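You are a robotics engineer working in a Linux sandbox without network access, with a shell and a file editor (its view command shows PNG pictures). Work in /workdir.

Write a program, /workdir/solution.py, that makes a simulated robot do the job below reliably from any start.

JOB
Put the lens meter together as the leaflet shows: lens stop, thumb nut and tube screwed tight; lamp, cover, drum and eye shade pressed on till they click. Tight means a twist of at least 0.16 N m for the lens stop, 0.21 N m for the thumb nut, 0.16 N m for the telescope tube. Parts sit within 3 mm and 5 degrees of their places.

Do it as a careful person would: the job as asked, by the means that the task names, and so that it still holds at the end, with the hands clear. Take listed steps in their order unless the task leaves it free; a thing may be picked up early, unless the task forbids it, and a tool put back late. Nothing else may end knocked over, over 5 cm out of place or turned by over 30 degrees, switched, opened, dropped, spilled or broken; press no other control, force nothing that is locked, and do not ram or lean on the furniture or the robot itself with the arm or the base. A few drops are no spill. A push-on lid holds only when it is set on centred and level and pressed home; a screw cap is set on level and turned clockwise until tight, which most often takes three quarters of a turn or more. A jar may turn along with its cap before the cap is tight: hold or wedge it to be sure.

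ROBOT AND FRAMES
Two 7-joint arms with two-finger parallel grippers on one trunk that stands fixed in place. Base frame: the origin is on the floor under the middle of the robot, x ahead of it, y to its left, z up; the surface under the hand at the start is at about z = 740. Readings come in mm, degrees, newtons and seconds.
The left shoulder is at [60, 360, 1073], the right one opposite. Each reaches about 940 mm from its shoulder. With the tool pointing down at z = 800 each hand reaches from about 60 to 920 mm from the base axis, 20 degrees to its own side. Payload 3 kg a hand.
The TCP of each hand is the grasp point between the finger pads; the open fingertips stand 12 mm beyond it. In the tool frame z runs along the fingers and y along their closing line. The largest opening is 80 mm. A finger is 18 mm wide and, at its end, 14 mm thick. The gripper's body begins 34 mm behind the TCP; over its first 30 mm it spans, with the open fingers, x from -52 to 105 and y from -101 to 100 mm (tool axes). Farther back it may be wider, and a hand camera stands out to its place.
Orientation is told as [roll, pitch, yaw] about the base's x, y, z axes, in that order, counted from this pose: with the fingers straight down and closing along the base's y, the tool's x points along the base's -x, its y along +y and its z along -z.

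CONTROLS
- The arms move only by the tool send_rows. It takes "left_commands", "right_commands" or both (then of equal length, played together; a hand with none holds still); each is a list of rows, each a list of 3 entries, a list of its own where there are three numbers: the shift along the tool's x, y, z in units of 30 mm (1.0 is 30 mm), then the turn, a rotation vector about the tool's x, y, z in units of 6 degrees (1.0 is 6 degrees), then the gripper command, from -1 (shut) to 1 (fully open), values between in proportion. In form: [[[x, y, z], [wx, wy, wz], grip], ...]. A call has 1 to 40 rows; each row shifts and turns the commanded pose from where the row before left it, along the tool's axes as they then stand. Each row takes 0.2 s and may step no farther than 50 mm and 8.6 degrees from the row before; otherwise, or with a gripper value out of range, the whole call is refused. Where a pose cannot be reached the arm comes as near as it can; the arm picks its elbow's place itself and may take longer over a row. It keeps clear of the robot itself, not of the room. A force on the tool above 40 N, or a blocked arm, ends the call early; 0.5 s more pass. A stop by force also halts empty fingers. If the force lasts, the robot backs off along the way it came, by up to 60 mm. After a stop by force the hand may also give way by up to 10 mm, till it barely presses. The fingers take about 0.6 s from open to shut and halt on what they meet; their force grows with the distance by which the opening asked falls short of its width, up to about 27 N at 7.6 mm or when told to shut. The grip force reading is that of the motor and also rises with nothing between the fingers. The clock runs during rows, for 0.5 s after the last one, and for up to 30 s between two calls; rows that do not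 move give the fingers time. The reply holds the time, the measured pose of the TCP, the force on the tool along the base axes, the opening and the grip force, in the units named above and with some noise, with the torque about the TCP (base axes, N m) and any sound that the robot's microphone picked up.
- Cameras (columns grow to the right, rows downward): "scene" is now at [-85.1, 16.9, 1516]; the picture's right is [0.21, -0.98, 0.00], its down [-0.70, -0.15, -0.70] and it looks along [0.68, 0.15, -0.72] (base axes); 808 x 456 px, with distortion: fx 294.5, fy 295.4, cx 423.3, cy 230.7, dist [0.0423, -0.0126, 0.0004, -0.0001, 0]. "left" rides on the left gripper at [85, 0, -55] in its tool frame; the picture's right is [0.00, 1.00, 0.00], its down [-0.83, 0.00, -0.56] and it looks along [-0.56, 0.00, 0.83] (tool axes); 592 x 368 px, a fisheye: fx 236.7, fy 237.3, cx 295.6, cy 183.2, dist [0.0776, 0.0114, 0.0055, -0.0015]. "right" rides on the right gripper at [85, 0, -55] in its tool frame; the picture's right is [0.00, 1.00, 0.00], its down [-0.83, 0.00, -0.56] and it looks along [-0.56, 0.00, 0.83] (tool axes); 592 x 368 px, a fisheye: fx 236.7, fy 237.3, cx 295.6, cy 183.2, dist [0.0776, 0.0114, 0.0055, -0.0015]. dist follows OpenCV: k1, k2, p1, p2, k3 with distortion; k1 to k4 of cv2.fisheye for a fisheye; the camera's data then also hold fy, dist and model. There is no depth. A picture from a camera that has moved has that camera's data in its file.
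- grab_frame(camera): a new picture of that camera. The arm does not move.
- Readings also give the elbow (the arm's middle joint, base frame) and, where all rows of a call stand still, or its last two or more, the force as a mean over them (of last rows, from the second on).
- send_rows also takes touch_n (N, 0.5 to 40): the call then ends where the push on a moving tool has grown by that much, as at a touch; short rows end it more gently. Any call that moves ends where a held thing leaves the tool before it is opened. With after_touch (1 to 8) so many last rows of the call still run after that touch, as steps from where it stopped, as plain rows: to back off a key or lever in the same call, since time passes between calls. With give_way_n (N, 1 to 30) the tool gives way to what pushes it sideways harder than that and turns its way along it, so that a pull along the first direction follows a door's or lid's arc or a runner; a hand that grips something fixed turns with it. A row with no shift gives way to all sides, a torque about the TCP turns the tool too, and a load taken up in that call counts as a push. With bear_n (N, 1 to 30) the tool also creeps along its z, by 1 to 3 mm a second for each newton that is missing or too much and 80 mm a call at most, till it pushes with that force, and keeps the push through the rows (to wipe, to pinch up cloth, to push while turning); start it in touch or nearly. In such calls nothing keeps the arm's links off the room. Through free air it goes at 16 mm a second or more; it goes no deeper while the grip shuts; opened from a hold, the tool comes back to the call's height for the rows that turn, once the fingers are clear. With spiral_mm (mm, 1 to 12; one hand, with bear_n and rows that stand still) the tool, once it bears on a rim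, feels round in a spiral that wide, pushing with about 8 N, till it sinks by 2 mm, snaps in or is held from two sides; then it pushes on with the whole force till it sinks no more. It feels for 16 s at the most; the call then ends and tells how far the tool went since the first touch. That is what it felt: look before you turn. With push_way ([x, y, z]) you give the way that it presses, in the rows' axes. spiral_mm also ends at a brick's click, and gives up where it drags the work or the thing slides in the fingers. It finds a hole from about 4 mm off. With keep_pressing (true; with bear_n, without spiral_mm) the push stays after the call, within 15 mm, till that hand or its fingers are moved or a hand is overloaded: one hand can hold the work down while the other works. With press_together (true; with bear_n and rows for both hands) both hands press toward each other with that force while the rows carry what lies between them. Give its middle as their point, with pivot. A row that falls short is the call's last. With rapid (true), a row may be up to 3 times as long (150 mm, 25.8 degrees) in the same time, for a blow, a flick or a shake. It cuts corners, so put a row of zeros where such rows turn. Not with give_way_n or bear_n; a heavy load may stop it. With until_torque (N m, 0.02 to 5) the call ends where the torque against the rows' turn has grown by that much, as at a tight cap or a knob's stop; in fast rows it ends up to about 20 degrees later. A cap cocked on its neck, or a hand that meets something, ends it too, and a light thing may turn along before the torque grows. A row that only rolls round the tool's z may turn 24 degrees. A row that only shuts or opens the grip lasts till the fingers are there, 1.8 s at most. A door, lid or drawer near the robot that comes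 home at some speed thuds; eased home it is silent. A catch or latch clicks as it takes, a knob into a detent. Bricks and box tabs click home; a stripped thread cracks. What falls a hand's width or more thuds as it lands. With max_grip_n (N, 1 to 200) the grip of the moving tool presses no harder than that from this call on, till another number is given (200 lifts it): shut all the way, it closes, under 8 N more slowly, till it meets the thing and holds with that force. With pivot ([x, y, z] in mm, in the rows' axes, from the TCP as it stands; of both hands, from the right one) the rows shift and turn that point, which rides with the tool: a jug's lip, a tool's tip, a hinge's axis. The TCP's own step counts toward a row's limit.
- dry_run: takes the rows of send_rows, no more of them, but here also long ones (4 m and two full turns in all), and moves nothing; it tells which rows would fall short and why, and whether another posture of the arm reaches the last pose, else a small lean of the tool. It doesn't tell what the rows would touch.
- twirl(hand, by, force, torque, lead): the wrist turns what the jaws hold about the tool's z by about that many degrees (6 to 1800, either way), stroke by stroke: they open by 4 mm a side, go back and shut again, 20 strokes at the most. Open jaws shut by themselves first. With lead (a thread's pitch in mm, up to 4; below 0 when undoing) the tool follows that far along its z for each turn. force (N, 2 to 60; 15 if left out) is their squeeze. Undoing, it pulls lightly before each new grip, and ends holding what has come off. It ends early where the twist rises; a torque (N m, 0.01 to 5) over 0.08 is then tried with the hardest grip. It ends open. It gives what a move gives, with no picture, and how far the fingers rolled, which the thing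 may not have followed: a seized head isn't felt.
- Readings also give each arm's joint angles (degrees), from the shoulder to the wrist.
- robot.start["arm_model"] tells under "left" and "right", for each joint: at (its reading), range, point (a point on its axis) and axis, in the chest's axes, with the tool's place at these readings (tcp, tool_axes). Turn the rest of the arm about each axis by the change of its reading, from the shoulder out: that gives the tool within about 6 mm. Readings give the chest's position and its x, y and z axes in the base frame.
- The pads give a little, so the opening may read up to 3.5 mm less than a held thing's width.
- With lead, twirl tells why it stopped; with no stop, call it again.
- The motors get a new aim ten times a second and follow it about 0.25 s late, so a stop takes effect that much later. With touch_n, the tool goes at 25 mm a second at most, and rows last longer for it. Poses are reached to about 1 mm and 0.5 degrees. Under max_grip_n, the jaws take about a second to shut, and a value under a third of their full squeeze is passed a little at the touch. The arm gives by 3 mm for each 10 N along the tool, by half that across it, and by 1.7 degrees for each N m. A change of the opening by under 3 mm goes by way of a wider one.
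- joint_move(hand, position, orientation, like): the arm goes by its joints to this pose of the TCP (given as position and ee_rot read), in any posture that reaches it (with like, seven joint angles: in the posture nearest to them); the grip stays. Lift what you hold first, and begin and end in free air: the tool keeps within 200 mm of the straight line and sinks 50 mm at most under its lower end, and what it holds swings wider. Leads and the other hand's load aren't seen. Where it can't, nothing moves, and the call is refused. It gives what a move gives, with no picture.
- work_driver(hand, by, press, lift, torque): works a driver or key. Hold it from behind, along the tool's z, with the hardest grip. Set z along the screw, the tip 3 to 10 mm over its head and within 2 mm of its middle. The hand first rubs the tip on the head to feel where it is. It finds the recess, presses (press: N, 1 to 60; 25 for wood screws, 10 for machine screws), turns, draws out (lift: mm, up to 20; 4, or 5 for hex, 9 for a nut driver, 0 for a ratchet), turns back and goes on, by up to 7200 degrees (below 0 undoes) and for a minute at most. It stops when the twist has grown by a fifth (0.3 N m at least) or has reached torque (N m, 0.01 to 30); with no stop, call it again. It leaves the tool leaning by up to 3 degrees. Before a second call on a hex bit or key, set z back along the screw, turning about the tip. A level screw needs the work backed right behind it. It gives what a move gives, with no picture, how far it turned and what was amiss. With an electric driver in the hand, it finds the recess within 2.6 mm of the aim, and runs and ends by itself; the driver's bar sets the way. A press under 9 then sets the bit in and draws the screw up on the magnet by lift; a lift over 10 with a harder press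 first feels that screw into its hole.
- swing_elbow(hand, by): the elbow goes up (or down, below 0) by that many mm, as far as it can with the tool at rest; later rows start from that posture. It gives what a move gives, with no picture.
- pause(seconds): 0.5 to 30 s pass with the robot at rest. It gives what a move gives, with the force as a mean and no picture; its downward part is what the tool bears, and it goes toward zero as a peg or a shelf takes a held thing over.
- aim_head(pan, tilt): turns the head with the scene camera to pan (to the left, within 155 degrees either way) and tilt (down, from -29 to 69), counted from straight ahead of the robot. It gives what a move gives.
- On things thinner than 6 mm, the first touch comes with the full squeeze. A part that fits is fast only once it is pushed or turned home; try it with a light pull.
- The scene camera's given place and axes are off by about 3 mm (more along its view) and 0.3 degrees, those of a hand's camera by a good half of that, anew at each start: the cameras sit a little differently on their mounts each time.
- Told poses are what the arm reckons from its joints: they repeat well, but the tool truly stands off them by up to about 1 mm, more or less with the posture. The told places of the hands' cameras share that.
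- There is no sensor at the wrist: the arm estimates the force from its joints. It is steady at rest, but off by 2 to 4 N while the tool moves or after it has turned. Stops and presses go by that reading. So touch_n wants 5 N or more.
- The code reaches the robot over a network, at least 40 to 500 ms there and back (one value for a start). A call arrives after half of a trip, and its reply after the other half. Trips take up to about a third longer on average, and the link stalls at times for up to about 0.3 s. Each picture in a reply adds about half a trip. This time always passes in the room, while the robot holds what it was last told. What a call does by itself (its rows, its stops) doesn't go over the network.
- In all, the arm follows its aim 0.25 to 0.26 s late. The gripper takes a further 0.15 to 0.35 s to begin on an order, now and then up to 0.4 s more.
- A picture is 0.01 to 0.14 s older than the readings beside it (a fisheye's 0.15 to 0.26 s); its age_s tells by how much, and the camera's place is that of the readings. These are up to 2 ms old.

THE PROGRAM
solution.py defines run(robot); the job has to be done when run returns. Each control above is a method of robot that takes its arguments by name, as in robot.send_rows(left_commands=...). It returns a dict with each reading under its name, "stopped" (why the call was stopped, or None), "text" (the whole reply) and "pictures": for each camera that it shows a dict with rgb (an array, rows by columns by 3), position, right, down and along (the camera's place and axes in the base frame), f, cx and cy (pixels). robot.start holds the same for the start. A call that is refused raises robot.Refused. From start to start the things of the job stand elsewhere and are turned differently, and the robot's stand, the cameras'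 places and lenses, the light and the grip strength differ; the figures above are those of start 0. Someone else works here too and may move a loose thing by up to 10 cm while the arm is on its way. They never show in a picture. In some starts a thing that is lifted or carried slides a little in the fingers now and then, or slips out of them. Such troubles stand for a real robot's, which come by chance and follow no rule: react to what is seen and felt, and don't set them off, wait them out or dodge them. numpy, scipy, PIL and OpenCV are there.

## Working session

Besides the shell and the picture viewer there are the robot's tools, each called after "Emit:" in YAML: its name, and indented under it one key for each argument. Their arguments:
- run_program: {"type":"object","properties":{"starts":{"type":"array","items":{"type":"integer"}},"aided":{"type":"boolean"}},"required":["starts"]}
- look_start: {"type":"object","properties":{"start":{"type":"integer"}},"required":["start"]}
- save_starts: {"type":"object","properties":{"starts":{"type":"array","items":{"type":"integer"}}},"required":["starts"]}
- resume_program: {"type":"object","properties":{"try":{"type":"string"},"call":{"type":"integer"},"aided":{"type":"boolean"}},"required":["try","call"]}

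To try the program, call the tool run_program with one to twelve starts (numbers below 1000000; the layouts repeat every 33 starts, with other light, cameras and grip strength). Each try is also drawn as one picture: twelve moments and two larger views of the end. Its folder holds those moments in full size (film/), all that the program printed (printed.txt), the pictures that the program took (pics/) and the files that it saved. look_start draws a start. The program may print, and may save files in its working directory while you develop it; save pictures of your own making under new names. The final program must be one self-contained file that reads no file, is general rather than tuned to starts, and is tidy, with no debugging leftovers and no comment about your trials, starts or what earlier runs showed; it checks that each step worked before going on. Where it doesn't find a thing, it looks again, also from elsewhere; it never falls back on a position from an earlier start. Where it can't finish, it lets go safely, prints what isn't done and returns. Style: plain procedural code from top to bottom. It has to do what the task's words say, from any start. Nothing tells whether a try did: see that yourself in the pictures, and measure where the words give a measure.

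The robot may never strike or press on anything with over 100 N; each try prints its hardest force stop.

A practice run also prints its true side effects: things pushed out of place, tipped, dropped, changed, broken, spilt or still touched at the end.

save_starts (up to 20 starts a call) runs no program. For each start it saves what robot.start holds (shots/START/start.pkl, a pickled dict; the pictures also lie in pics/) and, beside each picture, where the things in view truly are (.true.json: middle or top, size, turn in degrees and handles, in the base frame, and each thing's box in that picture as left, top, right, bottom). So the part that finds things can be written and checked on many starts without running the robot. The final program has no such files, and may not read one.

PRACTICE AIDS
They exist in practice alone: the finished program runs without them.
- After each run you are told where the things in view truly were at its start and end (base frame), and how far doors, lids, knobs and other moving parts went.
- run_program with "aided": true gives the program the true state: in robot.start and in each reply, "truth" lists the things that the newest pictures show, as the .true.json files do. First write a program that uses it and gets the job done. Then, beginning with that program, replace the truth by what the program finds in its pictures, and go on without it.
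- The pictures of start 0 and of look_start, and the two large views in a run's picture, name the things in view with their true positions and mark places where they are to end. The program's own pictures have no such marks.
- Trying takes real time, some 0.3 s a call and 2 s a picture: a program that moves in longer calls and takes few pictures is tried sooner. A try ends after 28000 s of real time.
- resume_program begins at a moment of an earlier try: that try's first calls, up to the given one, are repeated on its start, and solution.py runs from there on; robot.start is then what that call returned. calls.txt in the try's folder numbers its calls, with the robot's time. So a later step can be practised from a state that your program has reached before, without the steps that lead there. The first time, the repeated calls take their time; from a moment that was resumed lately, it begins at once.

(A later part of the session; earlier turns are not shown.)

```bash
cd /workdir && ls && wc -l src/* dev/*
```

```text
dev
pics
runs
shots
solution.py
src
start0
tmp
   179 src/a_model.py
   233 src/b_fit.py
   271 src/c_find.py
   173 src/d_room.py
   152 src/e_move.py
   211 src/f_plan.py
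   187 src/g_survey.py
   325 src/h_job.py
    20 dev/build.py
    62 dev/debug.py
    56 dev/env.py
     7 dev/f2.py
    30 dev/f3.py
    28 dev/f4.py
    20 dev/fitbase.py
    38 dev/fitparts.py
   111 dev/geo.py
    47 dev/lib0.py
    64 dev/mock.py
    34 dev/mv0.py
     9 dev/show.py
    13 dev/t1.py
    25 dev/t10.py
    17 dev/t11.py
    19 dev/t12.py
    19 dev/t13.py
    25 dev/t2.py
    49 dev/t3.py
    17 dev/t4.py
    16 dev/t5.py
    18 dev/t6.py
    18 dev/t7.py
    11 dev/t8.py
    20 dev/t9.py
    18 dev/v.py
    45 dev/x1.py
    20 dev/x2.py
    39 dev/x3.py
  2646 total
Stop: lead 2mm, rests at z58.5, home z53 after ~1050deg; 12N grip slips at ~0.27Nm. Table OK at first go. Fingertip press 6N gave 'snap' on cover.
Planner NONE cases (hand body vs base/leaflet): 5,6,11,12,18,20,22,25,29 arm; 8,14 pad; 10 cover; 11 drum; 21 battery/table; 24,25,29 pin; 29,30 table; 25 eyepiece (dev/t8.py S.. ; dev/t11.py S:kind draws). Ideas: shallow grips, skewed grips, roll, push, move base.
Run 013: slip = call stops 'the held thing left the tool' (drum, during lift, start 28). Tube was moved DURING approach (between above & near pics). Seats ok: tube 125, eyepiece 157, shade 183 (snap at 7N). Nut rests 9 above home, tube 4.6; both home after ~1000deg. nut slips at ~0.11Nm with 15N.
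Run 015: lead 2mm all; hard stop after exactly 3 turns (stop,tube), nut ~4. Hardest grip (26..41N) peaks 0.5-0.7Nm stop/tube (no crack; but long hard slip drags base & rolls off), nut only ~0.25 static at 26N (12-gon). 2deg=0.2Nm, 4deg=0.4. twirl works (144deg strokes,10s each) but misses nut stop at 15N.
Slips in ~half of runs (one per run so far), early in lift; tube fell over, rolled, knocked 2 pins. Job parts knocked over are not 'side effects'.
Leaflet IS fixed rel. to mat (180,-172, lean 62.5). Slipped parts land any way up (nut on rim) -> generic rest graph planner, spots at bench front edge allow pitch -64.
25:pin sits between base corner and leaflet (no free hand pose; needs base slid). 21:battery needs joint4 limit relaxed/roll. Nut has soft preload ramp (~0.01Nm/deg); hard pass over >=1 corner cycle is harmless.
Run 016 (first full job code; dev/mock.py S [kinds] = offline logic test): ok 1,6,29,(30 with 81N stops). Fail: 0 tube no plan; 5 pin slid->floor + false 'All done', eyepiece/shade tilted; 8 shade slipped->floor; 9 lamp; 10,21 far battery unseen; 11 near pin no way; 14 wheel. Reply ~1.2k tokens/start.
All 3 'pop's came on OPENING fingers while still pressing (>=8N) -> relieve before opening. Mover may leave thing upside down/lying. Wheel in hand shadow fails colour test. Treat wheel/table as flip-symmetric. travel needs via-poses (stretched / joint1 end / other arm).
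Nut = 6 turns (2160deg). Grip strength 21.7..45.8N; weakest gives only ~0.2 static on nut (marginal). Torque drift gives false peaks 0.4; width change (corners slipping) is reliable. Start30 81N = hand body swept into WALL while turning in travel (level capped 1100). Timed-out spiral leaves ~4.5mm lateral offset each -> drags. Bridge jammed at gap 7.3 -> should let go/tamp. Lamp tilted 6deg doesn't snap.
```

```bash
cd /workdir && cat src/a_model.py src/b_fit.py
```

```text
"""Put the hand lens meter together as its leaflet shows.

Lengths are in mm and angles in degrees; a pose is a 4 x 4 matrix.
"""
import itertools

import cv2
import numpy as np
from scipy.spatial import ConvexHull
from scipy.spatial.transform import Rotation

# ---------------------------------------------------------------- shapes

# A solid is (form, x, y, a, b, bottom, top, paint). A "box" is a by b wide and
# a "cone" has radius a below and b above; a "slot" or "bore" is a hollow of such a
# form in the solids just before it.
SHAPES = {
    "mat": [("box", 0, 0, 300, 680, -0.5, 0, "mat")],
    "finger pads": [("box", 0.4, side * 44.1, 17.5, 8.2, -5.6, 10, "black") for side in (-1, 1)],
    "base": [
        ("box", 0, 0, 152, 186, 1, 40, "cream"),
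        ("box", -43, -69, 47, 23, 40, 43, "black"),
        ("box", 0, 71, 66, 38, 40, 124, "cream"),
        ("cone", 0, 71, 4, 4, 124, 166, None),
        ("cone", -24, 71, 3, 3, 124, 136, None),
        ("cone", 24, 71, 3, 3, 124, 136, None),
        ("cone", 0, -7, 11, 11, 40, 65, None),
        ("cone", -42, 30, 5.5, 5.5, 40, 88, None),
        ("cone", 42, 30, 5.5, 5.5, 40, 88, None),
        ("cone", -42, 30, 3, 3, 88, 102, None),
        ("cone", 42, 30, 3, 3, 88, 102, None),
        ("box", 58, 5, 15.6, 15.6, 40, 72, "cream"),
        ("box", 58, 5, 10, 10, 72, 96, None),
        ("cone", -54, -11, 4, 4, 40, 51, None),
        ("box", 58, -42, 25.6, 63.6, 40, 45, "cream"),
        ("slot", 58, -42, 19.2, 57.2, 40, 45, None),
        ("bore", -54, -69, 7.5, 7.5, 10, 43, None),
        ("bore", -32, -69, 7.5, 7.5, 10, 43, None),
        ("bore", 0, -7, 6.4, 6.4, 45, 65, "black"),
    ],
    "lamp": [("cone", 0, 0, 8, 8, 13, 24, "green"), ("cone", 0, 0, 6, 6, 0, 13, "brass")],
    "battery": [("cone", 0, 0, 7, 7, 0, 31, "green"), ("cone", 0, 0, 7, 7, 31, 48, "brass")],
    "wheel": [("cone", 0, 0, 28, 28, 0, 12, "white"), ("bore", 0, 0, 11.6, 11.6, 0, 12, None)],
    "cover": [("box", 0, 0, 53.2, 29.2, 0, 22.8, "blue"), ("slot", 0, 0, 48, 24, 0, 20, None)],
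    "drum": [("cone", 0, 0, 16.5, 16.5, 0, 20, "orange"), ("bore", 0, 0, 4.4, 4.4, 0, 12, None)],
    "stop": [
        ("cone", 0, 0, 16.6, 16.6, 0, 29, "black"),
        ("cone", 0, 0, 16.6, 7, 29, 45, "black"),
    ],
    "table": [
        ("box", 0, 0, 112, 14, 0, 18, "teal"),
        ("bore", -42, 0, 3.5, 3.5, 0, 18, None),
        ("bore", 42, 0, 3.5, 3.5, 0, 18, None),
    ],
    "pad": [("box", 0, 0, 18, 56, 0, 14, None), ("box", 0, 0, 15, 53, 14, 14.6, "purple")],
    "arm": [
        ("box", 0, 0, 20, 20, 0, 20, "yellow"),
        ("box", 0, -43, 16, 66, 0, 12, "yellow"),
        ("slot", 0, 0, 10.8, 10.8, 0, 20, None),
        ("bore", 0, -28, 2.4, 2.4, 0, 12, None),
        ("bore", 0, -47, 2.4, 2.4, 0, 12, None),
        ("bore", 0, -66, 2.4, 2.4, 0, 12, None),
    ],
    "pin": [("cone", 0, 0, 5, 5, 11.5, 25.6, "red"), ("cone", 0, 0, 2, 2, 0, 11.5, None)],
    "bridge": [
        ("box", 0, 0, 72, 42, 0, 26, "cream"),
        ("box", 0, -41.5, 32, 41, 0, 10, "cream"),
        ("cone", 0, -78, 20, 20, 0, 10, "cream"),
        ("bore", 0, -78, 13.4, 13.4, 0, 10, None),
        ("bore", 0, 0, 4.7, 4.7, 0, 26, None),
        ("bore", -24, 0, 3.4, 3.4, 0, 26, None),
        ("bore", 24, 0, 3.4, 3.4, 0, 26, None),
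    ],
    "tube": [
        ("cone", 0, 0, 16, 16, 9, 45, "steel"),
        ("cone", 0, 0, 12.5, 12.5, 0, 9, "brass"),
        ("bore", 0, 0, 11, 11, 0, 45, "black"),
    ],
    "nut": [
        ("cone", 0, 0, 15, 15, 5, 15, "brass"),
        ("cone", 0, 0, 8, 8, 0, 5, "brass"),
        ("bore", 0, 0, 4.3, 4.3, 0, 15, None),
    ],
    "eyepiece": [
        ("cone", 0, 0, 14.8, 14.8, 13.5, 26, "blue"),
        ("cone", 0, 0, 10, 10, 0, 13.5, "steel"),
        ("cone", 0, 0, 12, 12, 26, 32, "black"),
        ("bore", 0, 0, 8.3, 8.3, 31.9, 32, None),
    ],
    "shade": [
        ("cone", 0, 0, 15.8, 15.8, 0, 7, "black"),
        ("cone", 0, 0, 15.8, 19, 7, 15, "black"),
        ("bore", 0, 0, 12.5, 17, 7, 15, "black"),
        ("bore", 0, 0, 12.5, 12.5, 0, 7, "black"),
    ],
}

# The bench and its fittings, counted from the mat: the top, the rack, the glasses
# and their case, the scrap tray, the neighbour's work, the wall and, as flights of
# steps, the two leaning leaflets.
FIXTURES = [
    ("box", 200, 0, 760, 2400, -30, 0, None),
    ("box", -111, 205, 44, 198, 0, 19, None),
    ("box", 38, -450, 350, 64, 0, 30, None),
    ("box", 38, -535, 350, 110, 0, 52, None),
    ("box", 30, -750, 200, 200, 0, 45, None),
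    ("box", 200, -750, 160, 200, 0, 230, None),
    ("box", -55, 590, 145, 395, 0, 35, None),
    ("box", -70, 640, 150, 190, 0, 150, None),
    ("box", 520, 0, 160, 1800, 0, 600, None),
    *[("box", x + 0.52 * top, y, 100, 424, 0, top, None)
      for x, y in ((224, -172), (128, 612)) for top in range(10, 271, 10)],
]

# The hand behind its fingers, in the tool frame: body, plug, camera and wrist.
HAND = [
    ("box", 0, 0, 41, 204, -46, -34, None),
    ("box", 0, 0, 52, 206, -70, -46, None),
    ("box", 0, 0, 64, 206, -126, -70, None),
    ("box", -39, 0, 28, 44, -84, -43, None),
    ("box", 93, 0, 46, 48, -100, -46, None),
    ("box", 50, 0, 40, 44, -105, -68, None),
    ("box", -45, 0, 88, 52, -155, -112, None),
    ("box", 0, 0, 90, 90, -250, -105, None),
]

ROUND = {"lamp", "battery", "wheel", "drum", "stop", "pin", "tube", "nut", "eyepiece", "shade"}

# What is known so far: the robot, its last readings and where things are.
NOW = {}

# ---------------------------------------------------------------- poses

TABLE_Z = 740.0
DECK = 40.0
DOWN = np.diag([-1.0, 1.0, -1.0, 1.0])


def shift(x=0.0, y=0.0, z=0.0):
    pose = np.eye(4)
    pose[:3, 3] = x, y, z
    return pose


def turn(x=0.0, y=0.0, z=0.0):
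    pose = np.eye(4)
    pose[:3, :3] = cv2.Rodrigues(np.radians([x, y, z]))[0]
    return pose


def inverse(pose):
    return np.linalg.inv(pose)


def carry(pose, points):
    return np.asarray(points, float) @ pose[:3, :3].T + pose[:3, 3]


def unit(vectors):
    return vectors / (np.linalg.norm(vectors, axis=-1, keepdims=True) + 1e-12)


def turn_of(pose):
    return Rotation.from_matrix(pose[:3, :3]).as_rotvec(degrees=True)


def apart(a, b):
    """Distance and angle between two poses."""
    return np.linalg.norm(a[:3, 3] - b[:3, 3]), np.linalg.norm(turn_of(inverse(a) @ b))


def hollow(solid):
    return solid[0] in ("bore", "slot")


def square(solid):
    return solid[0] in ("box", "slot")


# ---------------------------------------------------------------- cameras


def told_pose(picture):
    pose = shift(*picture["position"])
    u, _, v = np.linalg.svd(np.array([picture["right"], picture["down"], picture["along"]]).T)
    pose[:3, :3] = u @ v
    return pose


def make_view(name, picture, tool_pose, width):
    """A picture, with the pose and the finger opening of the tool that carries the camera."""
    return dict(picture, name=name, tool=tool_pose, width=width, rgb=np.float32(picture["rgb"]))


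def eye_pose(view):
    return view["tool"] @ NOW["mount"][view["name"]]


def to_pixels(view, points):
    x, y, z = np.moveaxis(carry(inverse(eye_pose(view)), points), -1, 0)
    k = view["dist"]
    r = np.hypot(x, y) + 1e-9
    if view["model"] == "fisheye":
        t = np.minimum(np.arctan2(r, z), 1.7)
        bent = t * np.polyval([k[3], k[2], k[1], k[0], 1], t * t)
    else:
        t = np.minimum(r / np.maximum(z, 1e-3), 2.0)
        bent = t * np.polyval([k[4], k[1], k[0], 1], t * t)
    return np.stack([x * bent / r * view["f"] + view["cx"], y * bent / r * view["fy"] + view["cy"]], -1)


def to_rays(view, pixels):
    """Directions of a hand camera's pixels in the base frame."""
    flat = (np.asarray(pixels, float) - [view["cx"], view["cy"]]) / [view["f"], view["fy"]]
    k = view["dist"]
    known = np.linspace(0, 1.7, 600)
    t = np.interp(np.linalg.norm(flat, axis=-1, keepdims=True),
                  known * np.polyval([k[3], k[2], k[1], k[0], 1], known ** 2), known)
    return np.concatenate([unit(flat) * np.sin(t), np.cos(t)], -1) @ eye_pose(view)[:3, :3].T


def in_picture(view, pixels):
    height, width = view["rgb"].shape[:2]
    u, v = pixels[..., 0], pixels[..., 1]
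    inside = (u > 3) & (u < width - 4) & (v > 3) & (v < height - 4)
    return inside & (np.hypot(u - view["cx"], v - view["cy"]) < 0.485 * width)


def sample(image, pixels, how=cv2.INTER_LINEAR):
    pixels = np.float32(pixels)
    return cv2.remap(image, pixels[..., 0], pixels[..., 1], how)


# ---------------------------------------------------------------- what a shape looks like


def span(solid, eye, rays):
    """Distances at which rays from the eye enter and leave a solid."""
    _, x, y, a, b, bottom, top, _ = solid
    skin = 0.03 if hollow(solid) else -0.03
    start = eye - [x, y, (bottom + top) / 2]
    rays = rays + 1e-9
    axes = [0, 1, 2] if square(solid) else [2]
    half = np.array([a, b, top - bottom])[axes] / 2 + skin
    one, two = (-half - start[axes]) / rays[:, axes], (half - start[axes]) / rays[:, axes]
    enter, leave = np.minimum(one, two).max(1), np.maximum(one, two).min(1)
    if square(solid):
        return enter, leave
    growth = (b - a) / (top - bottom) * rays[:, 2]
    radius = (a + b) / 2 + skin + (b - a) / (top - bottom) * start[2]
    qa = rays[:, 0] ** 2 + rays[:, 1] ** 2 - growth ** 2
    qb = rays[:, :2] @ start[:2] - radius * growth
    root = qb ** 2 - qa * (start[:2] @ start[:2] - radius ** 2)
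    reach = np.sqrt(np.maximum(root, 0))
    near = np.where((qa < 0) & (growth < 0), -np.inf, (-qb - reach) / qa)
    far = np.where((qa < 0) & (growth > 0), np.inf, (-qb + reach) / qa)
    return np.maximum(enter, near), np.minimum(leave, far)


def cast(solids, pose, eye, rays):
    """For each ray: how far it gets into a shape's space, and which solid stops it."""
    eye, rays = carry(inverse(pose), eye), rays @ pose[:3, :3]
    depth, which = np.full(len(rays), np.inf), np.full(len(rays), -1)
    holes = []
    for i in reversed(range(len(solids))):
        enter, leave = span(solids[i], eye, rays)
        if hollow(solids[i]):
            holes = [(i, enter, leave)] + (holes if holes and holes[0][0] == i + 1 else [])
        elif np.any(enter < leave):
            met = np.full(len(rays), i)
            for j, opens, ends in holes:
                through = (opens <= enter) & (enter < ends)
                enter, met = np.where(through, ends, enter), np.where(through, j, met)
            nearer = (enter < leave) & (enter > 0) & (enter < depth)
            depth, which = np.where(nearer, enter, depth), np.where(nearer, met, which)
    return depth, which


def line_points(start, end, step):
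    start, end = np.array(start, float), np.array(end, float)
    count = max(1, int(np.linalg.norm(end - start) / step))
    along = (np.arange(count)[:, None] + 0.5) / count
    return np.c_[start + along * (end - start), np.tile(unit(end - start), (count, 1))]


def creases(solids, step):
    """Points along a shape's sharp edges, each followed by the edge's direction."""
    key = (tuple(solids), step)
    if key not in NOW["creases"]:
        found = []
        for solid in solids:
            _, x, y, a, b, bottom, top, _ = solid
            levels = [(b, top), (a, bottom)] if top - bottom > 1 else [(b, top)]
            if square(solid):
                corners = [(x + i * a / 2, y + j * b / 2) for i, j in ((-1, -1), (1, -1), (1, 1), (-1, 1))]
                for one, two in zip(corners, corners[1:] + corners[:1]):
                    found += [line_points((*one, z), (*two, z), step) for _, z in levels]
                    if top - bottom > 5:
                        found.append(line_points((*one, bottom), (*one, top), step))
                continue
            for radius, z in levels:
                t = np.linspace(0, 2 * np.pi, max(8, int(6.3 * radius / step)), endpoint=False)
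                found.append(np.c_[x + radius * np.cos(t), y + radius * np.sin(t), z + 0 * t,
                                   -np.sin(t), np.cos(t), 0 * t])
        NOW["creases"][key] = np.unique(np.vstack(found), axis=0)
    return NOW["creases"][key]


def flanks(solids, eye, step):
    """Like creases, for the lines where round solids turn away from the eye."""
    found = []
    for solid in solids:
        form, x, y, a, b, bottom, top, _ = solid
        east, north, up = eye - [x, y, bottom]
        lean = (a + (b - a) / (top - bottom) * up) / (np.hypot(east, north) + 1e-9)
        if form == "cone" and abs(lean) < 1:
            for side in (-1, 1):
                t = np.arctan2(north, east) + side * np.arccos(lean)
                found.append(line_points((x + a * np.cos(t), y + a * np.sin(t), bottom),
                                         (x + b * np.cos(t), y + b * np.sin(t), top), step))
    return found


def own_hand(view):
    """The hand as far as it hides things from its own camera."""
    solids = [("box", 0, 0, 50, 206, -110, -33, None)]
    for side in (-1, 1):
        solids.append(("box", 0, side * (view["width"] / 2 + 7.5), 20, 17, -12, 13, None))
        solids.append(("box", 0, side * (view["width"] / 2 + 17), 23, 22, -35, -6, None))
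    return solids, view["tool"]


def unhidden(view, points, screens):
    """Which points the camera sees past the screens, a list of (solids, pose)."""
    eye = eye_pose(view)[:3, 3]
    distance = np.linalg.norm(points - eye, axis=1)
    seen = in_picture(view, to_pixels(view, points))
    for solids, pose in screens:
        if seen.any():
            seen[seen] = cast(solids, pose, eye, unit(points[seen] - eye))[0] > distance[seen] - 0.4
    return seen


def outline(view, solids, pose, screens):
    """The edge points of a shape that a view shows, their pixels and their normals there.

    The last result is the share of the edges that the screens leave in sight.
    """
    eye = carry(inverse(pose), eye_pose(view)[:3, 3])
    step = float(np.clip(round(np.linalg.norm(eye) / 110), 1, 4))
    edges = np.vstack([creases(solids, step)] + flanks(solids, eye, step))
    distance = np.linalg.norm(edges[:, :3] - eye, axis=1)
    edges = edges[cast(solids, np.eye(4), eye, unit(edges[:, :3] - eye))[0] > distance - 0.4]
    seen = unhidden(view, carry(pose, edges[:, :3]), screens)
    edges = edges[seen]
    points = carry(pose, edges[:, :3])
    pixels = to_pixels(view, points)
    along = unit(to_pixels(view, carry(pose, edges[:, :3] + 0.1 * edges[:, 3:])) - pixels)
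    return points, pixels, along[:, ::-1] * [-1, 1], seen.sum() / max(1, len(seen))


# ---------------------------------------------------------------- fitting shapes to pictures


def nearest_edges(view, pixels, normals, reach):
    """Offset along each normal to the picture's edge there, and that edge's strength from 0 to 1."""
    steps = np.arange(-reach - 1, reach + 1.1, 0.25)
    lines = pixels[:, None] + normals[:, None] * steps[:, None]
    sideways = (normals[:, ::-1] * [-1, 1])[:, None]
    colours = sum(sample(view["rgb"], lines + side * sideways, cv2.INTER_CUBIC) for side in (-1, 0, 1)) / 3
    change = np.linalg.norm(colours[:, 6:] - colours[:, :-6], axis=2)
    before, middle, after = change[:, :-2], change[:, 1:-1], change[:, 2:]
    steps = steps[4:-4]
    merit = ((middle >= before) & (middle > after)) * middle * np.exp(-1.4 * (steps / reach) ** 2)
    at = np.arange(len(pixels)), merit.argmax(1)
    fine = 0.125 * (before[at] - after[at]) / (before[at] - 2 * middle[at] + after[at] - 1e-6)
    strength = np.clip((middle[at] - 9) / 30, 0, 1) * (merit[at] > 0)
    return steps[at[1]] + np.clip(fine, -0.2, 0.2), strength


def edge_pulls(view, solids, pose, screens, reach, frame):
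    """Normal equations for the shift and turn, in the frame's axes, that lays a shape on its picture."""
    points, pixels, normals, _ = outline(view, solids, pose, screens)
    if not len(points):
        return np.zeros((6, 6)), np.zeros(6), np.zeros(0)
    offsets, strength = nearest_edges(view, pixels, normals, reach)
    slopes = np.stack([((to_pixels(view, points + 0.05 * axis) - pixels) * normals).sum(1) / 0.05
                       for axis in frame[:3, :3].T], 1)
    slopes = np.c_[slopes, np.radians(np.cross(carry(inverse(frame), points), slopes))]
    weights = strength / (1 + (offsets / max(0.4, 0.7 * reach - 0.9)) ** 2)
    weighted = slopes.T * weights
    return weighted @ slopes, weighted @ offsets, np.minimum(1, 2 * strength) * (abs(offsets) < 0.9)


def fit(solids, pose, views, slack, reaches, frame=None, screens=()):
    """Lay a shape on the edges in the views; give its pose and the share of its edges found.

    slack tells how far it may shift along and turn about the axes of the frame.
    """
    frame = shift(*pose[:3, 3]) if frame is None else frame
    stiffness = np.diag(1 / np.maximum(slack, 1e-4) ** 2)
    moved, fitted, found = np.zeros(6), pose, []
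    for reach in reaches:
        matrix, vector, found = stiffness.copy(), -stiffness @ moved, [np.zeros(1)]
        for view in views:
            pulls = edge_pulls(view, solids, fitted, [own_hand(view), *screens], reach, frame)
            matrix, vector, found = matrix + pulls[0], vector + pulls[1], found + [pulls[2]]
        moved += np.linalg.solve(matrix, vector)
        fitted = frame @ shift(*moved[:3]) @ turn(*moved[3:]) @ inverse(frame) @ pose
    return fitted, np.concatenate(found).mean()
```

```bash
cd /workdir && cat src/c_find.py src/d_room.py
```

```text
# ---------------------------------------------------------------- colours

# Log brightness against the mat and its spread; red over green and blue over
# yellow; the spread of these two along and across the hue.
PAINTS = {
    "mat": (-0.1, 0.25, -0.09, 0.14, 0.05, 0.035),
    "cream": (0.25, 0.3, 0.02, -0.09, 0.028, 0.018),
    "white": (0.45, 0.22, 0.0, -0.01, 0.022, 0.02),
    "steel": (-0.1, 0.4, -0.01, 0.03, 0.08, 0.035),
    "black": (-1.2, 0.33, -0.02, 0.05, 0.13, 0.07),
    "brass": (-0.2, 0.5, 0.17, -0.7, 0.24, 0.07),
    "yellow": (0.0, 0.45, 0.14, -0.92, 0.25, 0.07),
    "orange": (-0.2, 0.4, 0.53, -0.84, 0.22, 0.08),
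    "red": (-0.4, 0.35, 0.82, -0.42, 0.27, 0.1),
    "purple": (-0.3, 0.35, 0.37, 0.47, 0.17, 0.08),
    "blue": (-0.45, 0.4, -0.36, 0.7, 0.18, 0.09),
    "teal": (-0.4, 0.45, -0.6, 0.35, 0.17, 0.08),
    "green": (-0.5, 0.45, -0.44, -0.04, 0.15, 0.11),
}


def tones(view):
    logs = np.log(cv2.GaussianBlur(view["rgb"], (0, 0), 0.7) + 10)
    return logs @ np.float32([[1 / 3, 1, -0.5], [1 / 3, -1, -0.5], [1 / 3, 0, 1]])


def likeness(view, paint):
    """For each pixel, from 0 to 1, how much it looks like the paint."""
    if paint not in view:
        light, light_spread, red, blue, along, across = PAINTS[paint]
        hue = unit(np.array([red, blue]))
        scale = np.float32([[1 / light_spread, 0, 0], [0, *hue / along], [0, *hue[::-1] * [-1, 1] / across]])
        off = (tones(view) - np.float32(NOW["cast"][view["name"]] + [light, red, blue])) @ scale.T
        view[paint] = 1 / (1 + ((off ** 2).sum(2) / 5) ** 2)
    return view[paint]


def edge_maps(view):
    """For eight directions of the normal, how much each pixel looks like an edge."""
    if "edges" not in view:
        logs = np.log(cv2.GaussianBlur(view["rgb"], (0, 0), 0.8) + 40)
        east, south = cv2.Sobel(logs, -1, 1, 0) / 8, cv2.Sobel(logs, -1, 0, 1) / 8
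        slope = [np.linalg.norm(east * float(np.cos(t)) + south * float(np.sin(t)), axis=2)
                 for t in np.arange(8) * np.pi / 8]
        clear = np.maximum(np.array(slope) - 1.5 * np.roll(slope, 4, 0), 0)
        view["edges"] = np.uint8(255 * np.minimum(1, 1.25 * clear / (clear + 0.03)))
    return view["edges"]


def lattice(xs, ys, z=0.0):
    return np.stack(np.broadcast_arrays(*np.meshgrid(xs, ys, indexing="ij"), z), -1).astype(float)


def learn_cast(views):
    """Take each camera's brightness and colour cast from how it shows the mat."""
    points = carry(NOW["mat"], lattice(np.arange(-140, 141, 10), np.arange(-330, 331, 10))).reshape(-1, 3)
    for name in {view["name"] for view in views}:
        seen = [sample(tones(view), to_pixels(view, points)[None])[0][unhidden(view, points, [own_hand(view)])]
                for view in views if view["name"] == name]
        seen = np.vstack(seen)
        bluer = seen[seen[:, 2] > np.percentile(seen[:, 2], 75) - 0.07]
        NOW["cast"][name] = np.median(bluer, 0) - [0, *PAINTS["mat"][2:4]]


# ---------------------------------------------------------------- finding things

# Patches by which a thing is first noticed: paint, middle, least and most area.
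MARKS = {
    "base": [("black", (-43, -69, 43), 200, 1600), ("blue", (-43, -69, 55), 400, 2900)],
    "lamp": [("green", (0, 0, 19), 60, 500)],
    "battery": [("green", (0, 0, 14), 60, 750), ("brass", (0, 0, 41), 70, 520)],
    "wheel": [("white", (0, 0, 8), 500, 3000)],
    "cover": [("blue", (0, 0, 11), 400, 2900)],
    "drum": [("orange", (0, 0, 10), 300, 1600)],
    "stop": [("black", (0, 0, 20), 400, 2200)],
    "table": [("teal", (0, 0, 9), 200, 3500)],
    "pad": [("purple", (0, 0, 14), 150, 1200)],
    "arm": [("yellow", (0, -28, 8), 500, 2700)],
    "pin": [("red", (0, 0, 19), 35, 330)],
    "bridge": [("cream", (0, -22, 16), 1500, 8000), ("black", (0, 0, 25), 15, 110)],
    "tube": [("black", (0, 0, 44), 100, 600), ("brass", (0, 0, 3), 60, 600)],
    "nut": [("brass", (0, 0, 10), 250, 1200), ("yellow", (0, 0, 10), 250, 1200)],
    "eyepiece": [("blue", (0, 0, 20), 100, 1300)],
    "shade": [("black", (0, 0, 8), 300, 1800)],
}


def find_mat(views):
    """The pose of the blue work mat, or None."""
    points = lattice(np.arange(100, 1200, 5), np.arange(-1000, 1000, 5), TABLE_Z)
    blue = np.zeros(points.shape[:2], np.float32)
    for view in views:
        tone, pixels = tones(view), to_pixels(view, points)
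        grey = np.median(tone[tone[..., 0] > np.percentile(tone[..., 0], 45)], 0)
        light, red, bluish = np.moveaxis(sample(tone, pixels) - grey, -1, 0)
        like = (light > -0.8) & (red < -0.03) & (bluish > 0.09) & (bluish < 0.4) & in_picture(view, pixels)
        blue = np.maximum(blue, like)
    best, pose = 0.3, None
    for yaw in range(-44, 45, 2):
        x, y, _ = np.moveaxis(abs(carry(turn(z=-yaw), lattice(*[np.arange(-400, 401, 5)] * 2))), -1, 0)
        inside, around = (x <= 150) & (y <= 340), (x <= 180) & (y <= 370)
        match = cv2.filter2D(blue, -1, np.float32(2.0 * inside - around) / inside.sum())
        if match.max() > best:
            best, pose = match.max(), shift(*points.reshape(-1, 3)[match.argmax()]) @ turn(z=yaw)
    return pose


def solids_of(kind):
    """A thing's solids; those of the base take in all that sits on it."""
    fitted = NOW["fitted"] if kind == "base" else []
    return SHAPES[kind] + [(s[0], s[1] + x, s[2] + y, s[3], s[4], s[5] + z, s[6] + z, s[7])
                           for part, (x, y, z) in fitted for s in SHAPES[part]]


def corners(kind):
    return creases([solid for solid in SHAPES[kind] if not hollow(solid)], 2.0)[:, :3]


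def middle(kind):
    solids = [solid for solid in SHAPES[kind] if not hollow(solid)]
    weights = [s[3] * s[4] * (s[6] - s[5]) * (1 if square(s) else np.pi) for s in solids]
    return np.average([(s[1], s[2], (s[5] + s[6]) / 2) for s in solids], 0, weights)


def rests(kind):
    """The poses in which a part can lie on a level surface at z = 0, upright first."""
    planes, centre = ConvexHull(corners(kind)).equations, middle(kind)
    downs, poses = [np.array([0, 0, -1.0])], [np.eye(4)]
    for plane in planes[np.argsort(-planes[:, :3] @ centre - planes[:, 3])]:
        foot = centre - (plane[:3] @ centre + plane[3]) * plane[:3]
        down = np.array([np.hypot(*plane[:2]), 0, plane[2]]) if kind in ROUND else plane[:3]
        if (planes[:, :3] @ foot + planes[:, 3]).max() < 0.05 and max(np.dot(downs, down)) < 0.9:
            axis = unit(np.cross(down, [0, 0, -1]) + [0, 1e-6, 0])
            downs.append(down)
            poses.append(shift(z=-plane[3]) @ turn(*axis * np.degrees(np.arccos(np.clip(-down[2], -1, 1)))))
    return poses


def match(view, kind, pose, screens, moves):
    """How well the view shows the thing at the pose shifted by each move, and how much of it is in sight."""
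    solids, screens, eye = solids_of(kind), [own_hand(view), *screens], eye_pose(view)[:3, 3]
    if kind == "finger pads":
        screens = []
    points, pixels, normals, share = outline(view, solids, pose, screens)
    if share < 0.2 or len(points) < 8:
        return np.zeros(len(moves)), 0.0

    def moved(points):
        at = to_pixels(view, points)
        slopes = np.stack([to_pixels(view, points + axis) - at for axis in np.eye(3)])
        at = np.rint(at + np.tensordot(moves, slopes, 1)).astype(int)
        return at[..., 1].clip(0, view["rgb"].shape[0] - 1), at[..., 0].clip(0, view["rgb"].shape[1] - 1)

    ways = np.rint(np.arctan2(normals[:, 1], normals[:, 0]) * 8 / np.pi).astype(int) % 8
    edges = edge_maps(view)[(ways, *moved(points))].mean(1) / 255
    low, high = pixels.min(0), pixels.max(0)
    step = max(1.0, np.sqrt(np.prod(high - low)) / 20)
    rim = int(np.ceil(2.5 / step)) + 1
    area = lattice(*[np.arange(a - rim * step, b + rim * step, step) for a, b in zip(low, high)])
    rays = to_rays(view, area[..., :2].reshape(-1, 2))
    depth, which = cast(solids, pose, eye, rays)
    surface = eye + rays * np.where(which < 0, np.linalg.norm(points.mean(0) - eye), depth)[:, None]
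    seen = unhidden(view, surface, screens)
    paints = np.array([solid[7] or "" for solid in solids] + [""])[which]
    inside = [likeness(view, paint)[moved(surface[seen & (paints == paint)])] for paint in set(paints[seen]) - {""}]
    shape = np.uint8(which >= 0).reshape(area.shape[:2])
    beyond = cv2.dilate(shape, None, iterations=rim) > cv2.dilate(shape, None, iterations=rim - 1)
    beyond = beyond.ravel() & seen
    if not inside or not beyond.any():
        return np.zeros(len(moves)), 0.0
    spill = likeness(view, MARKS[kind][0][0] if kind in MARKS else solids[0][7])[moved(surface[beyond])].mean(1)
    return np.sqrt(edges * np.hstack(inside).mean(1)) * (1 - 0.7 * spill), share


def presence(view, kind, pose, screens):
    """How well the view shows the thing at the pose; 1 if too little of that place is in sight to tell."""
    scores, share = match(view, kind, pose, screens, lattice(*[(-0.6, 0, 0.6)] * 2).reshape(-1, 3))
    return scores.max() if share else 1.0


def nearest_views(views, point, screens, count):
    views = [view for view in views if unhidden(view, point[None], [own_hand(view), *screens])[0]]
    return sorted(views, key=lambda view: np.linalg.norm(eye_pose(view)[:3, 3] - point))[:count]


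def best_match(views, kind, poses, screens, reach):
    """The best score and pose among the poses, each shifted over the table by up to reach."""
    moves = lattice(*[np.linspace(-reach, reach, 11)] * 2).reshape(-1, 3)
    best = 0.0, poses[0]
    for pose in poses:
        results = [match(view, kind, pose, screens, moves) for view in views]
        scores = sum(score * share for score, share in results) / max(0.8, sum(share for _, share in results))
        if np.max(scores) > best[0]:
            best = scores.max(), shift(*moves[scores.argmax()]) @ pose
    return best


def spun(pose, point, angle):
    """The pose turned about the vertical through a point."""
    return shift(*point) @ turn(z=angle) @ shift(*-np.asarray(point)) @ pose


def on_bench(point):
    x, y, _ = carry(inverse(NOW["mat"]), point)
    return -210 < x < 370 and -620 < y < 560


def noticed(views, kind, rest, screens, within):
    """Places of the patches that could be marks of the thing lying in a rest, with their views and marks."""
    found = []
    for paint, mark, least, most in MARKS[kind]:
        for view in views:
            _, _, sizes, centres = cv2.connectedComponentsWithStats(np.uint8(likeness(view, paint) > 0.5))
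            eye, rays = eye_pose(view)[:3, 3], to_rays(view, centres)
            depth = (carry(rest, mark)[2] - eye[2]) / np.minimum(rays[:, 2], -1e-3)
            places, areas = eye + rays * depth[:, None], sizes[:, 4] * (depth / view["f"]) ** 2
            likely = (areas > least) & (areas < most) & (sizes[:, 4] > 6) & (depth < 520)
            for i in np.flatnonzero(likely & unhidden(view, places, [own_hand(view), *screens])):
                if within(places[i]):
                    found.append((depth[i], places[i], view, mark))
    kept = []
    for _, place, view, mark in sorted(found, key=lambda entry: entry[0]):
        if all(np.linalg.norm(place - other[0]) > 6 or mark != other[2] for other in kept):
            kept.append((place, view, mark))
    return kept


def even(kind, pose):
    """Whether a thing in this pose looks the same from all sides."""
    return kind in ROUND and abs(pose[2, 2]) > 0.99


def refined(views, kind, pose, screens, reach=7):
    """The score and the pose of a thing that lies about at the pose."""
    centre, yaws = carry(pose, middle(kind)), [0] if even(kind, pose) else range(-8, 9, 2)
    near = nearest_views(views, centre, screens, 3) or views[-1:]
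    pose = best_match(near, kind, [spun(pose, centre, yaw) for yaw in yaws], screens, reach)[1]
    slack = [3, 3, 0, 0, 0, 0 if even(kind, pose) else 4]
    pose = fit(solids_of(kind), pose, near, slack, (3, 2, 1.5), shift(*centre), screens)[0]
    return best_match(near, kind, [pose], screens, 0.5)[0], pose


def candidates(views, kind, poses, screens, within=on_bench):
    """Scores and poses of what looks like the thing in one of the resting poses."""
    found = []
    for rest in poses:
        rough, kept = [], []
        for place, view, mark in noticed(views, kind, rest, screens, within):
            pose = shift(*place - carry(rest, mark)) @ rest
            tries = [spun(pose, place, yaw) for yaw in range(0, 1 if even(kind, rest) else 360, 12)]
            rough.append(best_match([view], kind, tries, screens, 9))
        for score, pose in sorted(rough, key=lambda entry: -entry[0])[:10]:
            if score > 0.3 and not any(np.all(np.less(apart(pose, other), (5, 15))) for other in kept):
                kept.append(pose)
        found += [refined(views, kind, pose, screens) for pose in kept]
    return found


def calibrate(views):
    """Correct a hand camera's told place by where its pictures show the open fingers."""
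    hand = views[0]["name"]
    moves = np.stack(np.meshgrid(*[np.arange(-4.5, 4.6, 0.5)] * 3), -1).reshape(-1, 3)
    scores = sum(match(view, "finger pads", view["tool"], [], moves @ view["tool"][:3, :3].T)[0] for view in views)
    off = moves[scores.argmax()]
    for reach in (2, 1.5, 1.5, 1.5):
        pulls = [edge_pulls(view, SHAPES["finger pads"], view["tool"] @ shift(*off), [], reach, view["tool"])
                 for view in views]
        off = off + np.linalg.solve(sum(p[0] for p in pulls)[:3, :3] + np.eye(3), sum(p[1] for p in pulls)[:3])
    NOW["mount"][hand] = shift(*-off) @ NOW["mount"][hand]


# ---------------------------------------------------------------- room for the hand

MARGINS = (1, 2, 4, 7, 11, 16)


def standing(but=None):
    """The meter and the loose parts, as a list of (solids, pose)."""
    loose = [(SHAPES[part["kind"]], part["pose"]) for part in NOW["loose"] if part is not but]
    return loose + ([(solids_of("base"), NOW["base"])] if NOW["base"] is not None else [])


def forget(part):
    NOW["loose"] = [other for other in NOW["loose"] if other is not part]


def slices(solid):
    """A solid that narrows toward its top, cut into layers."""
    form, x, y, a, b, bottom, top, paint = solid
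    if form != "cone" or a <= b:
        return [solid]
    radii, levels = np.linspace(a, b, 6), np.linspace(bottom, top, 6)
    return [(form, x, y, *radii[i:i + 2], *levels[i:i + 2], paint) for i in range(5)]


def relief(but=None):
    """Maps of how high things stand on the bench, widened by each of the margins."""
    layers = [carry(pose, creases([layer], max(1.0, layer[3] / 50))[:, :3])
              for solids, pose in [(FIXTURES, NOW["mat"]), *standing(but)]
              for solid in solids if not hollow(solid) for layer in slices(solid)]
    heights = np.zeros((1300, 2200), np.float32)
    for points in sorted(layers, key=lambda points: points[:, 2].max()):
        hull = cv2.convexHull(np.int32(np.rint(points[:, 1::-1] + [1100, 0])))
        cv2.fillConvexPoly(heights, hull, points[:, 2].max())
    maps = []
    for growth in np.diff((0, *MARGINS)):
        heights = cv2.dilate(heights, cv2.getStructuringElement(cv2.MORPH_ELLIPSE, (2 * growth + 1,) * 2))
        maps.append(heights)
    return maps


def skin(solids, step):
    """Points all over the faces of boxes."""
    found = []
    for _, x, y, a, b, bottom, top, _ in solids:
        ends = (x - a / 2, x + a / 2), (y - b / 2, y + b / 2), (bottom, top)
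        points = np.stack(np.meshgrid(*[np.linspace(*end, int(np.ptp(end) / step) + 2) for end in ends]), -1)
        outer = np.ones(points.shape[:3], bool)
        outer[1:-1, 1:-1, 1:-1] = False
        found.append(points[outer])
    return np.vstack(found)


def fingers(opening):
    return skin([("box", 0, side * (opening + thick) / 2, wide, thick, back, front, None) for side in (-1, 1)
                 for wide, thick, back, front in ((18, 14, 2, 12), (19, 18, -10, 2), (20, 22, -20, -10),
                                                  (21, 26.5, -34, -20))], 5)


def cells(points):
    return np.int32(points[..., 0] + 0.5).clip(0, 1299), np.int32(points[..., 1] + 1100.5).clip(0, 2199)


def sunk(heights, poses, points):
    """For each pose, how far the points that ride with it reach down into a height map."""
    depths = []
    for some in np.array_split(np.float32(poses), len(poses) // 50 + 1):
        carried = (some[:, :3, :3] @ np.float32(points).T + some[:, :3, 3:]).swapaxes(1, 2)
        depths.append((heights[cells(carried)] - carried[..., 2]).max(1))
    return np.concatenate(depths)


def crowding(maps, poses, opening):
    """For each tool pose, a cost that grows as the hand nears things; infinite where it meets them."""
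    body, tips = skin(HAND, 7), fingers(opening)
    cost = np.zeros(len(poses))
    near_tips = near_body = np.arange(len(poses))
    for heights, margin, tip_cost, body_cost in zip(maps[::-1], MARGINS[::-1], (0.05, 0.1, 0.4, 1.2, 3, np.inf),
                                                    (0.2, 0.4, 1, 3, 8, np.inf)):
        near_tips, near_body = [some[sunk(heights, poses[some], points) > -clear]
                                for some, points, clear in ((near_tips, tips, 1), (near_body, body, margin))]
        cost[near_tips] += tip_cost
        cost[near_body] += body_cost
    return cost


# ---------------------------------------------------------------- reach of the arms


def yaw_of(poses):
    """The turn of a tool about the vertical, told by its closing line."""
    return np.degrees(np.arctan2(-poses[..., 0, 1], poses[..., 1, 1]))


def wrapped(angles):
    return (angles + 180) % 360 - 180


def side_of(hand):
    return 1 if hand == "left" else -1


def shoulder(hand):
    return carry(NOW["chest"], NOW["arms"][hand]["point"][0])


def bearing(hand, poses):
    away = poses[..., :3, 3] - shoulder(hand)
    return np.degrees(np.arctan2(away[..., 1], away[..., 0]))


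def wound(hand, poses):
    """The yaw of tool poses, counted so that the wrist can turn straight from one to another."""
    middle_yaw = bearing(hand, poses) - 45 * side_of(hand)
    return middle_yaw + wrapped(yaw_of(poses) - middle_yaw)


def chain(hand, angles):
    """For rows of joint angles: the joints' points, their axes and the tool's pose."""
    arm = NOW["arms"][hand]
    pose, points, axes = np.tile(NOW["chest"], (len(angles), 1, 1)), [], []
    for change, point, axis in zip((angles - arm["at"]).T, arm["point"], arm["axis"]):
        points.append(pose[:, :3, :3] @ point + pose[:, :3, 3])
        axes.append(pose[:, :3, :3] @ axis)
        step = np.tile(np.eye(4), (len(angles), 1, 1))
        step[:, :3, :3] = Rotation.from_rotvec(np.outer(change, axis), degrees=True).as_matrix()
        step[:, :3, 3] = point - step[:, :3, :3] @ point
        pose = pose @ step
    return np.stack(points, 1), np.stack(axes, 1), pose @ arm["tool"]


def postures(hand, poses):
    """Joint angles, elbow up, for tool poses, and whether each is reached."""
    limits, side = np.array(NOW["arms"][hand]["range"]).T, side_of(hand)
    angles = np.tile([0.0, 30, 0, 100, 0, 50, 0], (len(poses), 1))
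    angles[:, 0] = -side * bearing(hand, poses)
    angles[:, 6] = side * (wound(hand, poses) - bearing(hand, poses))
    ease = np.array([1, 1, 0.35, 1, 1, 1, 1])
    for _ in range(14):
        points, axes, tools = chain(hand, angles)
        turns = Rotation.from_matrix(poses[:, :3, :3] @ tools[:, :3, :3].swapaxes(1, 2)).as_rotvec()
        error = np.c_[(poses - tools)[:, :3, 3] / 300, turns]
        slopes = np.dstack([np.cross(axes, tools[:, None, :3, 3] - points) / 300, axes]) * ease[:, None]
        step = slopes @ np.linalg.solve(slopes.swapaxes(1, 2) @ slopes + 1e-3 * np.eye(6), error[..., None])
        step = np.degrees(step[..., 0]) * ease
        angles = np.clip(angles + step / np.maximum(1, abs(step).max(1, keepdims=True) / 20), *limits)
    return angles, abs(error).max(1) < 0.003


def strain(hand, maps, poses):
    """For each tool pose, a cost that grows near poses that failed and near the arm's limits; infinite beyond."""
    angles, reached = postures(hand, poses)
    low, high = np.array(NOW["arms"][hand]["range"]).T
    low[3] = 31
    spare = np.minimum(angles - low, high - angles)
    points = chain(hand, angles)[0]
    underside = 62 * unit(lattice(*[np.arange(-3, 4)] * 2, -2.5)).reshape(-1, 3)
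    for share in (0, 0.2, 0.4, 0.6, 0.8):
        forearm = np.tile(np.eye(4), (len(poses), 1, 1))
        forearm[:, :3, 3] = points[:, 4] + share * (points[:, 3] - points[:, 4])
        reached &= sunk(maps[-1], forearm, underside) < -8
    cost = (np.maximum(0, 1 - spare / 25) ** 2).sum(1) * 3 + (angles[:, 4] / 70) ** 2 + abs(angles[:, 6]) / 300
    for failed in NOW["failed"][hand]:
        off = abs(poses - failed)
        cost += 3 * ((off[:, :2, 3].max(1) < 30) & (off[:, :3, :3].max((1, 2)) < 0.35))
    return np.where(reached & np.all(spare > [4, 4, 4, 1, 4, 4, 4], 1), cost, np.inf)


def trouble(hand, maps, poses, opening):
    cost = crowding(maps, poses, opening)
    free = np.isfinite(cost)
    if free.any():
        cost[free] += strain(hand, maps, poses[free])
    return cost
```

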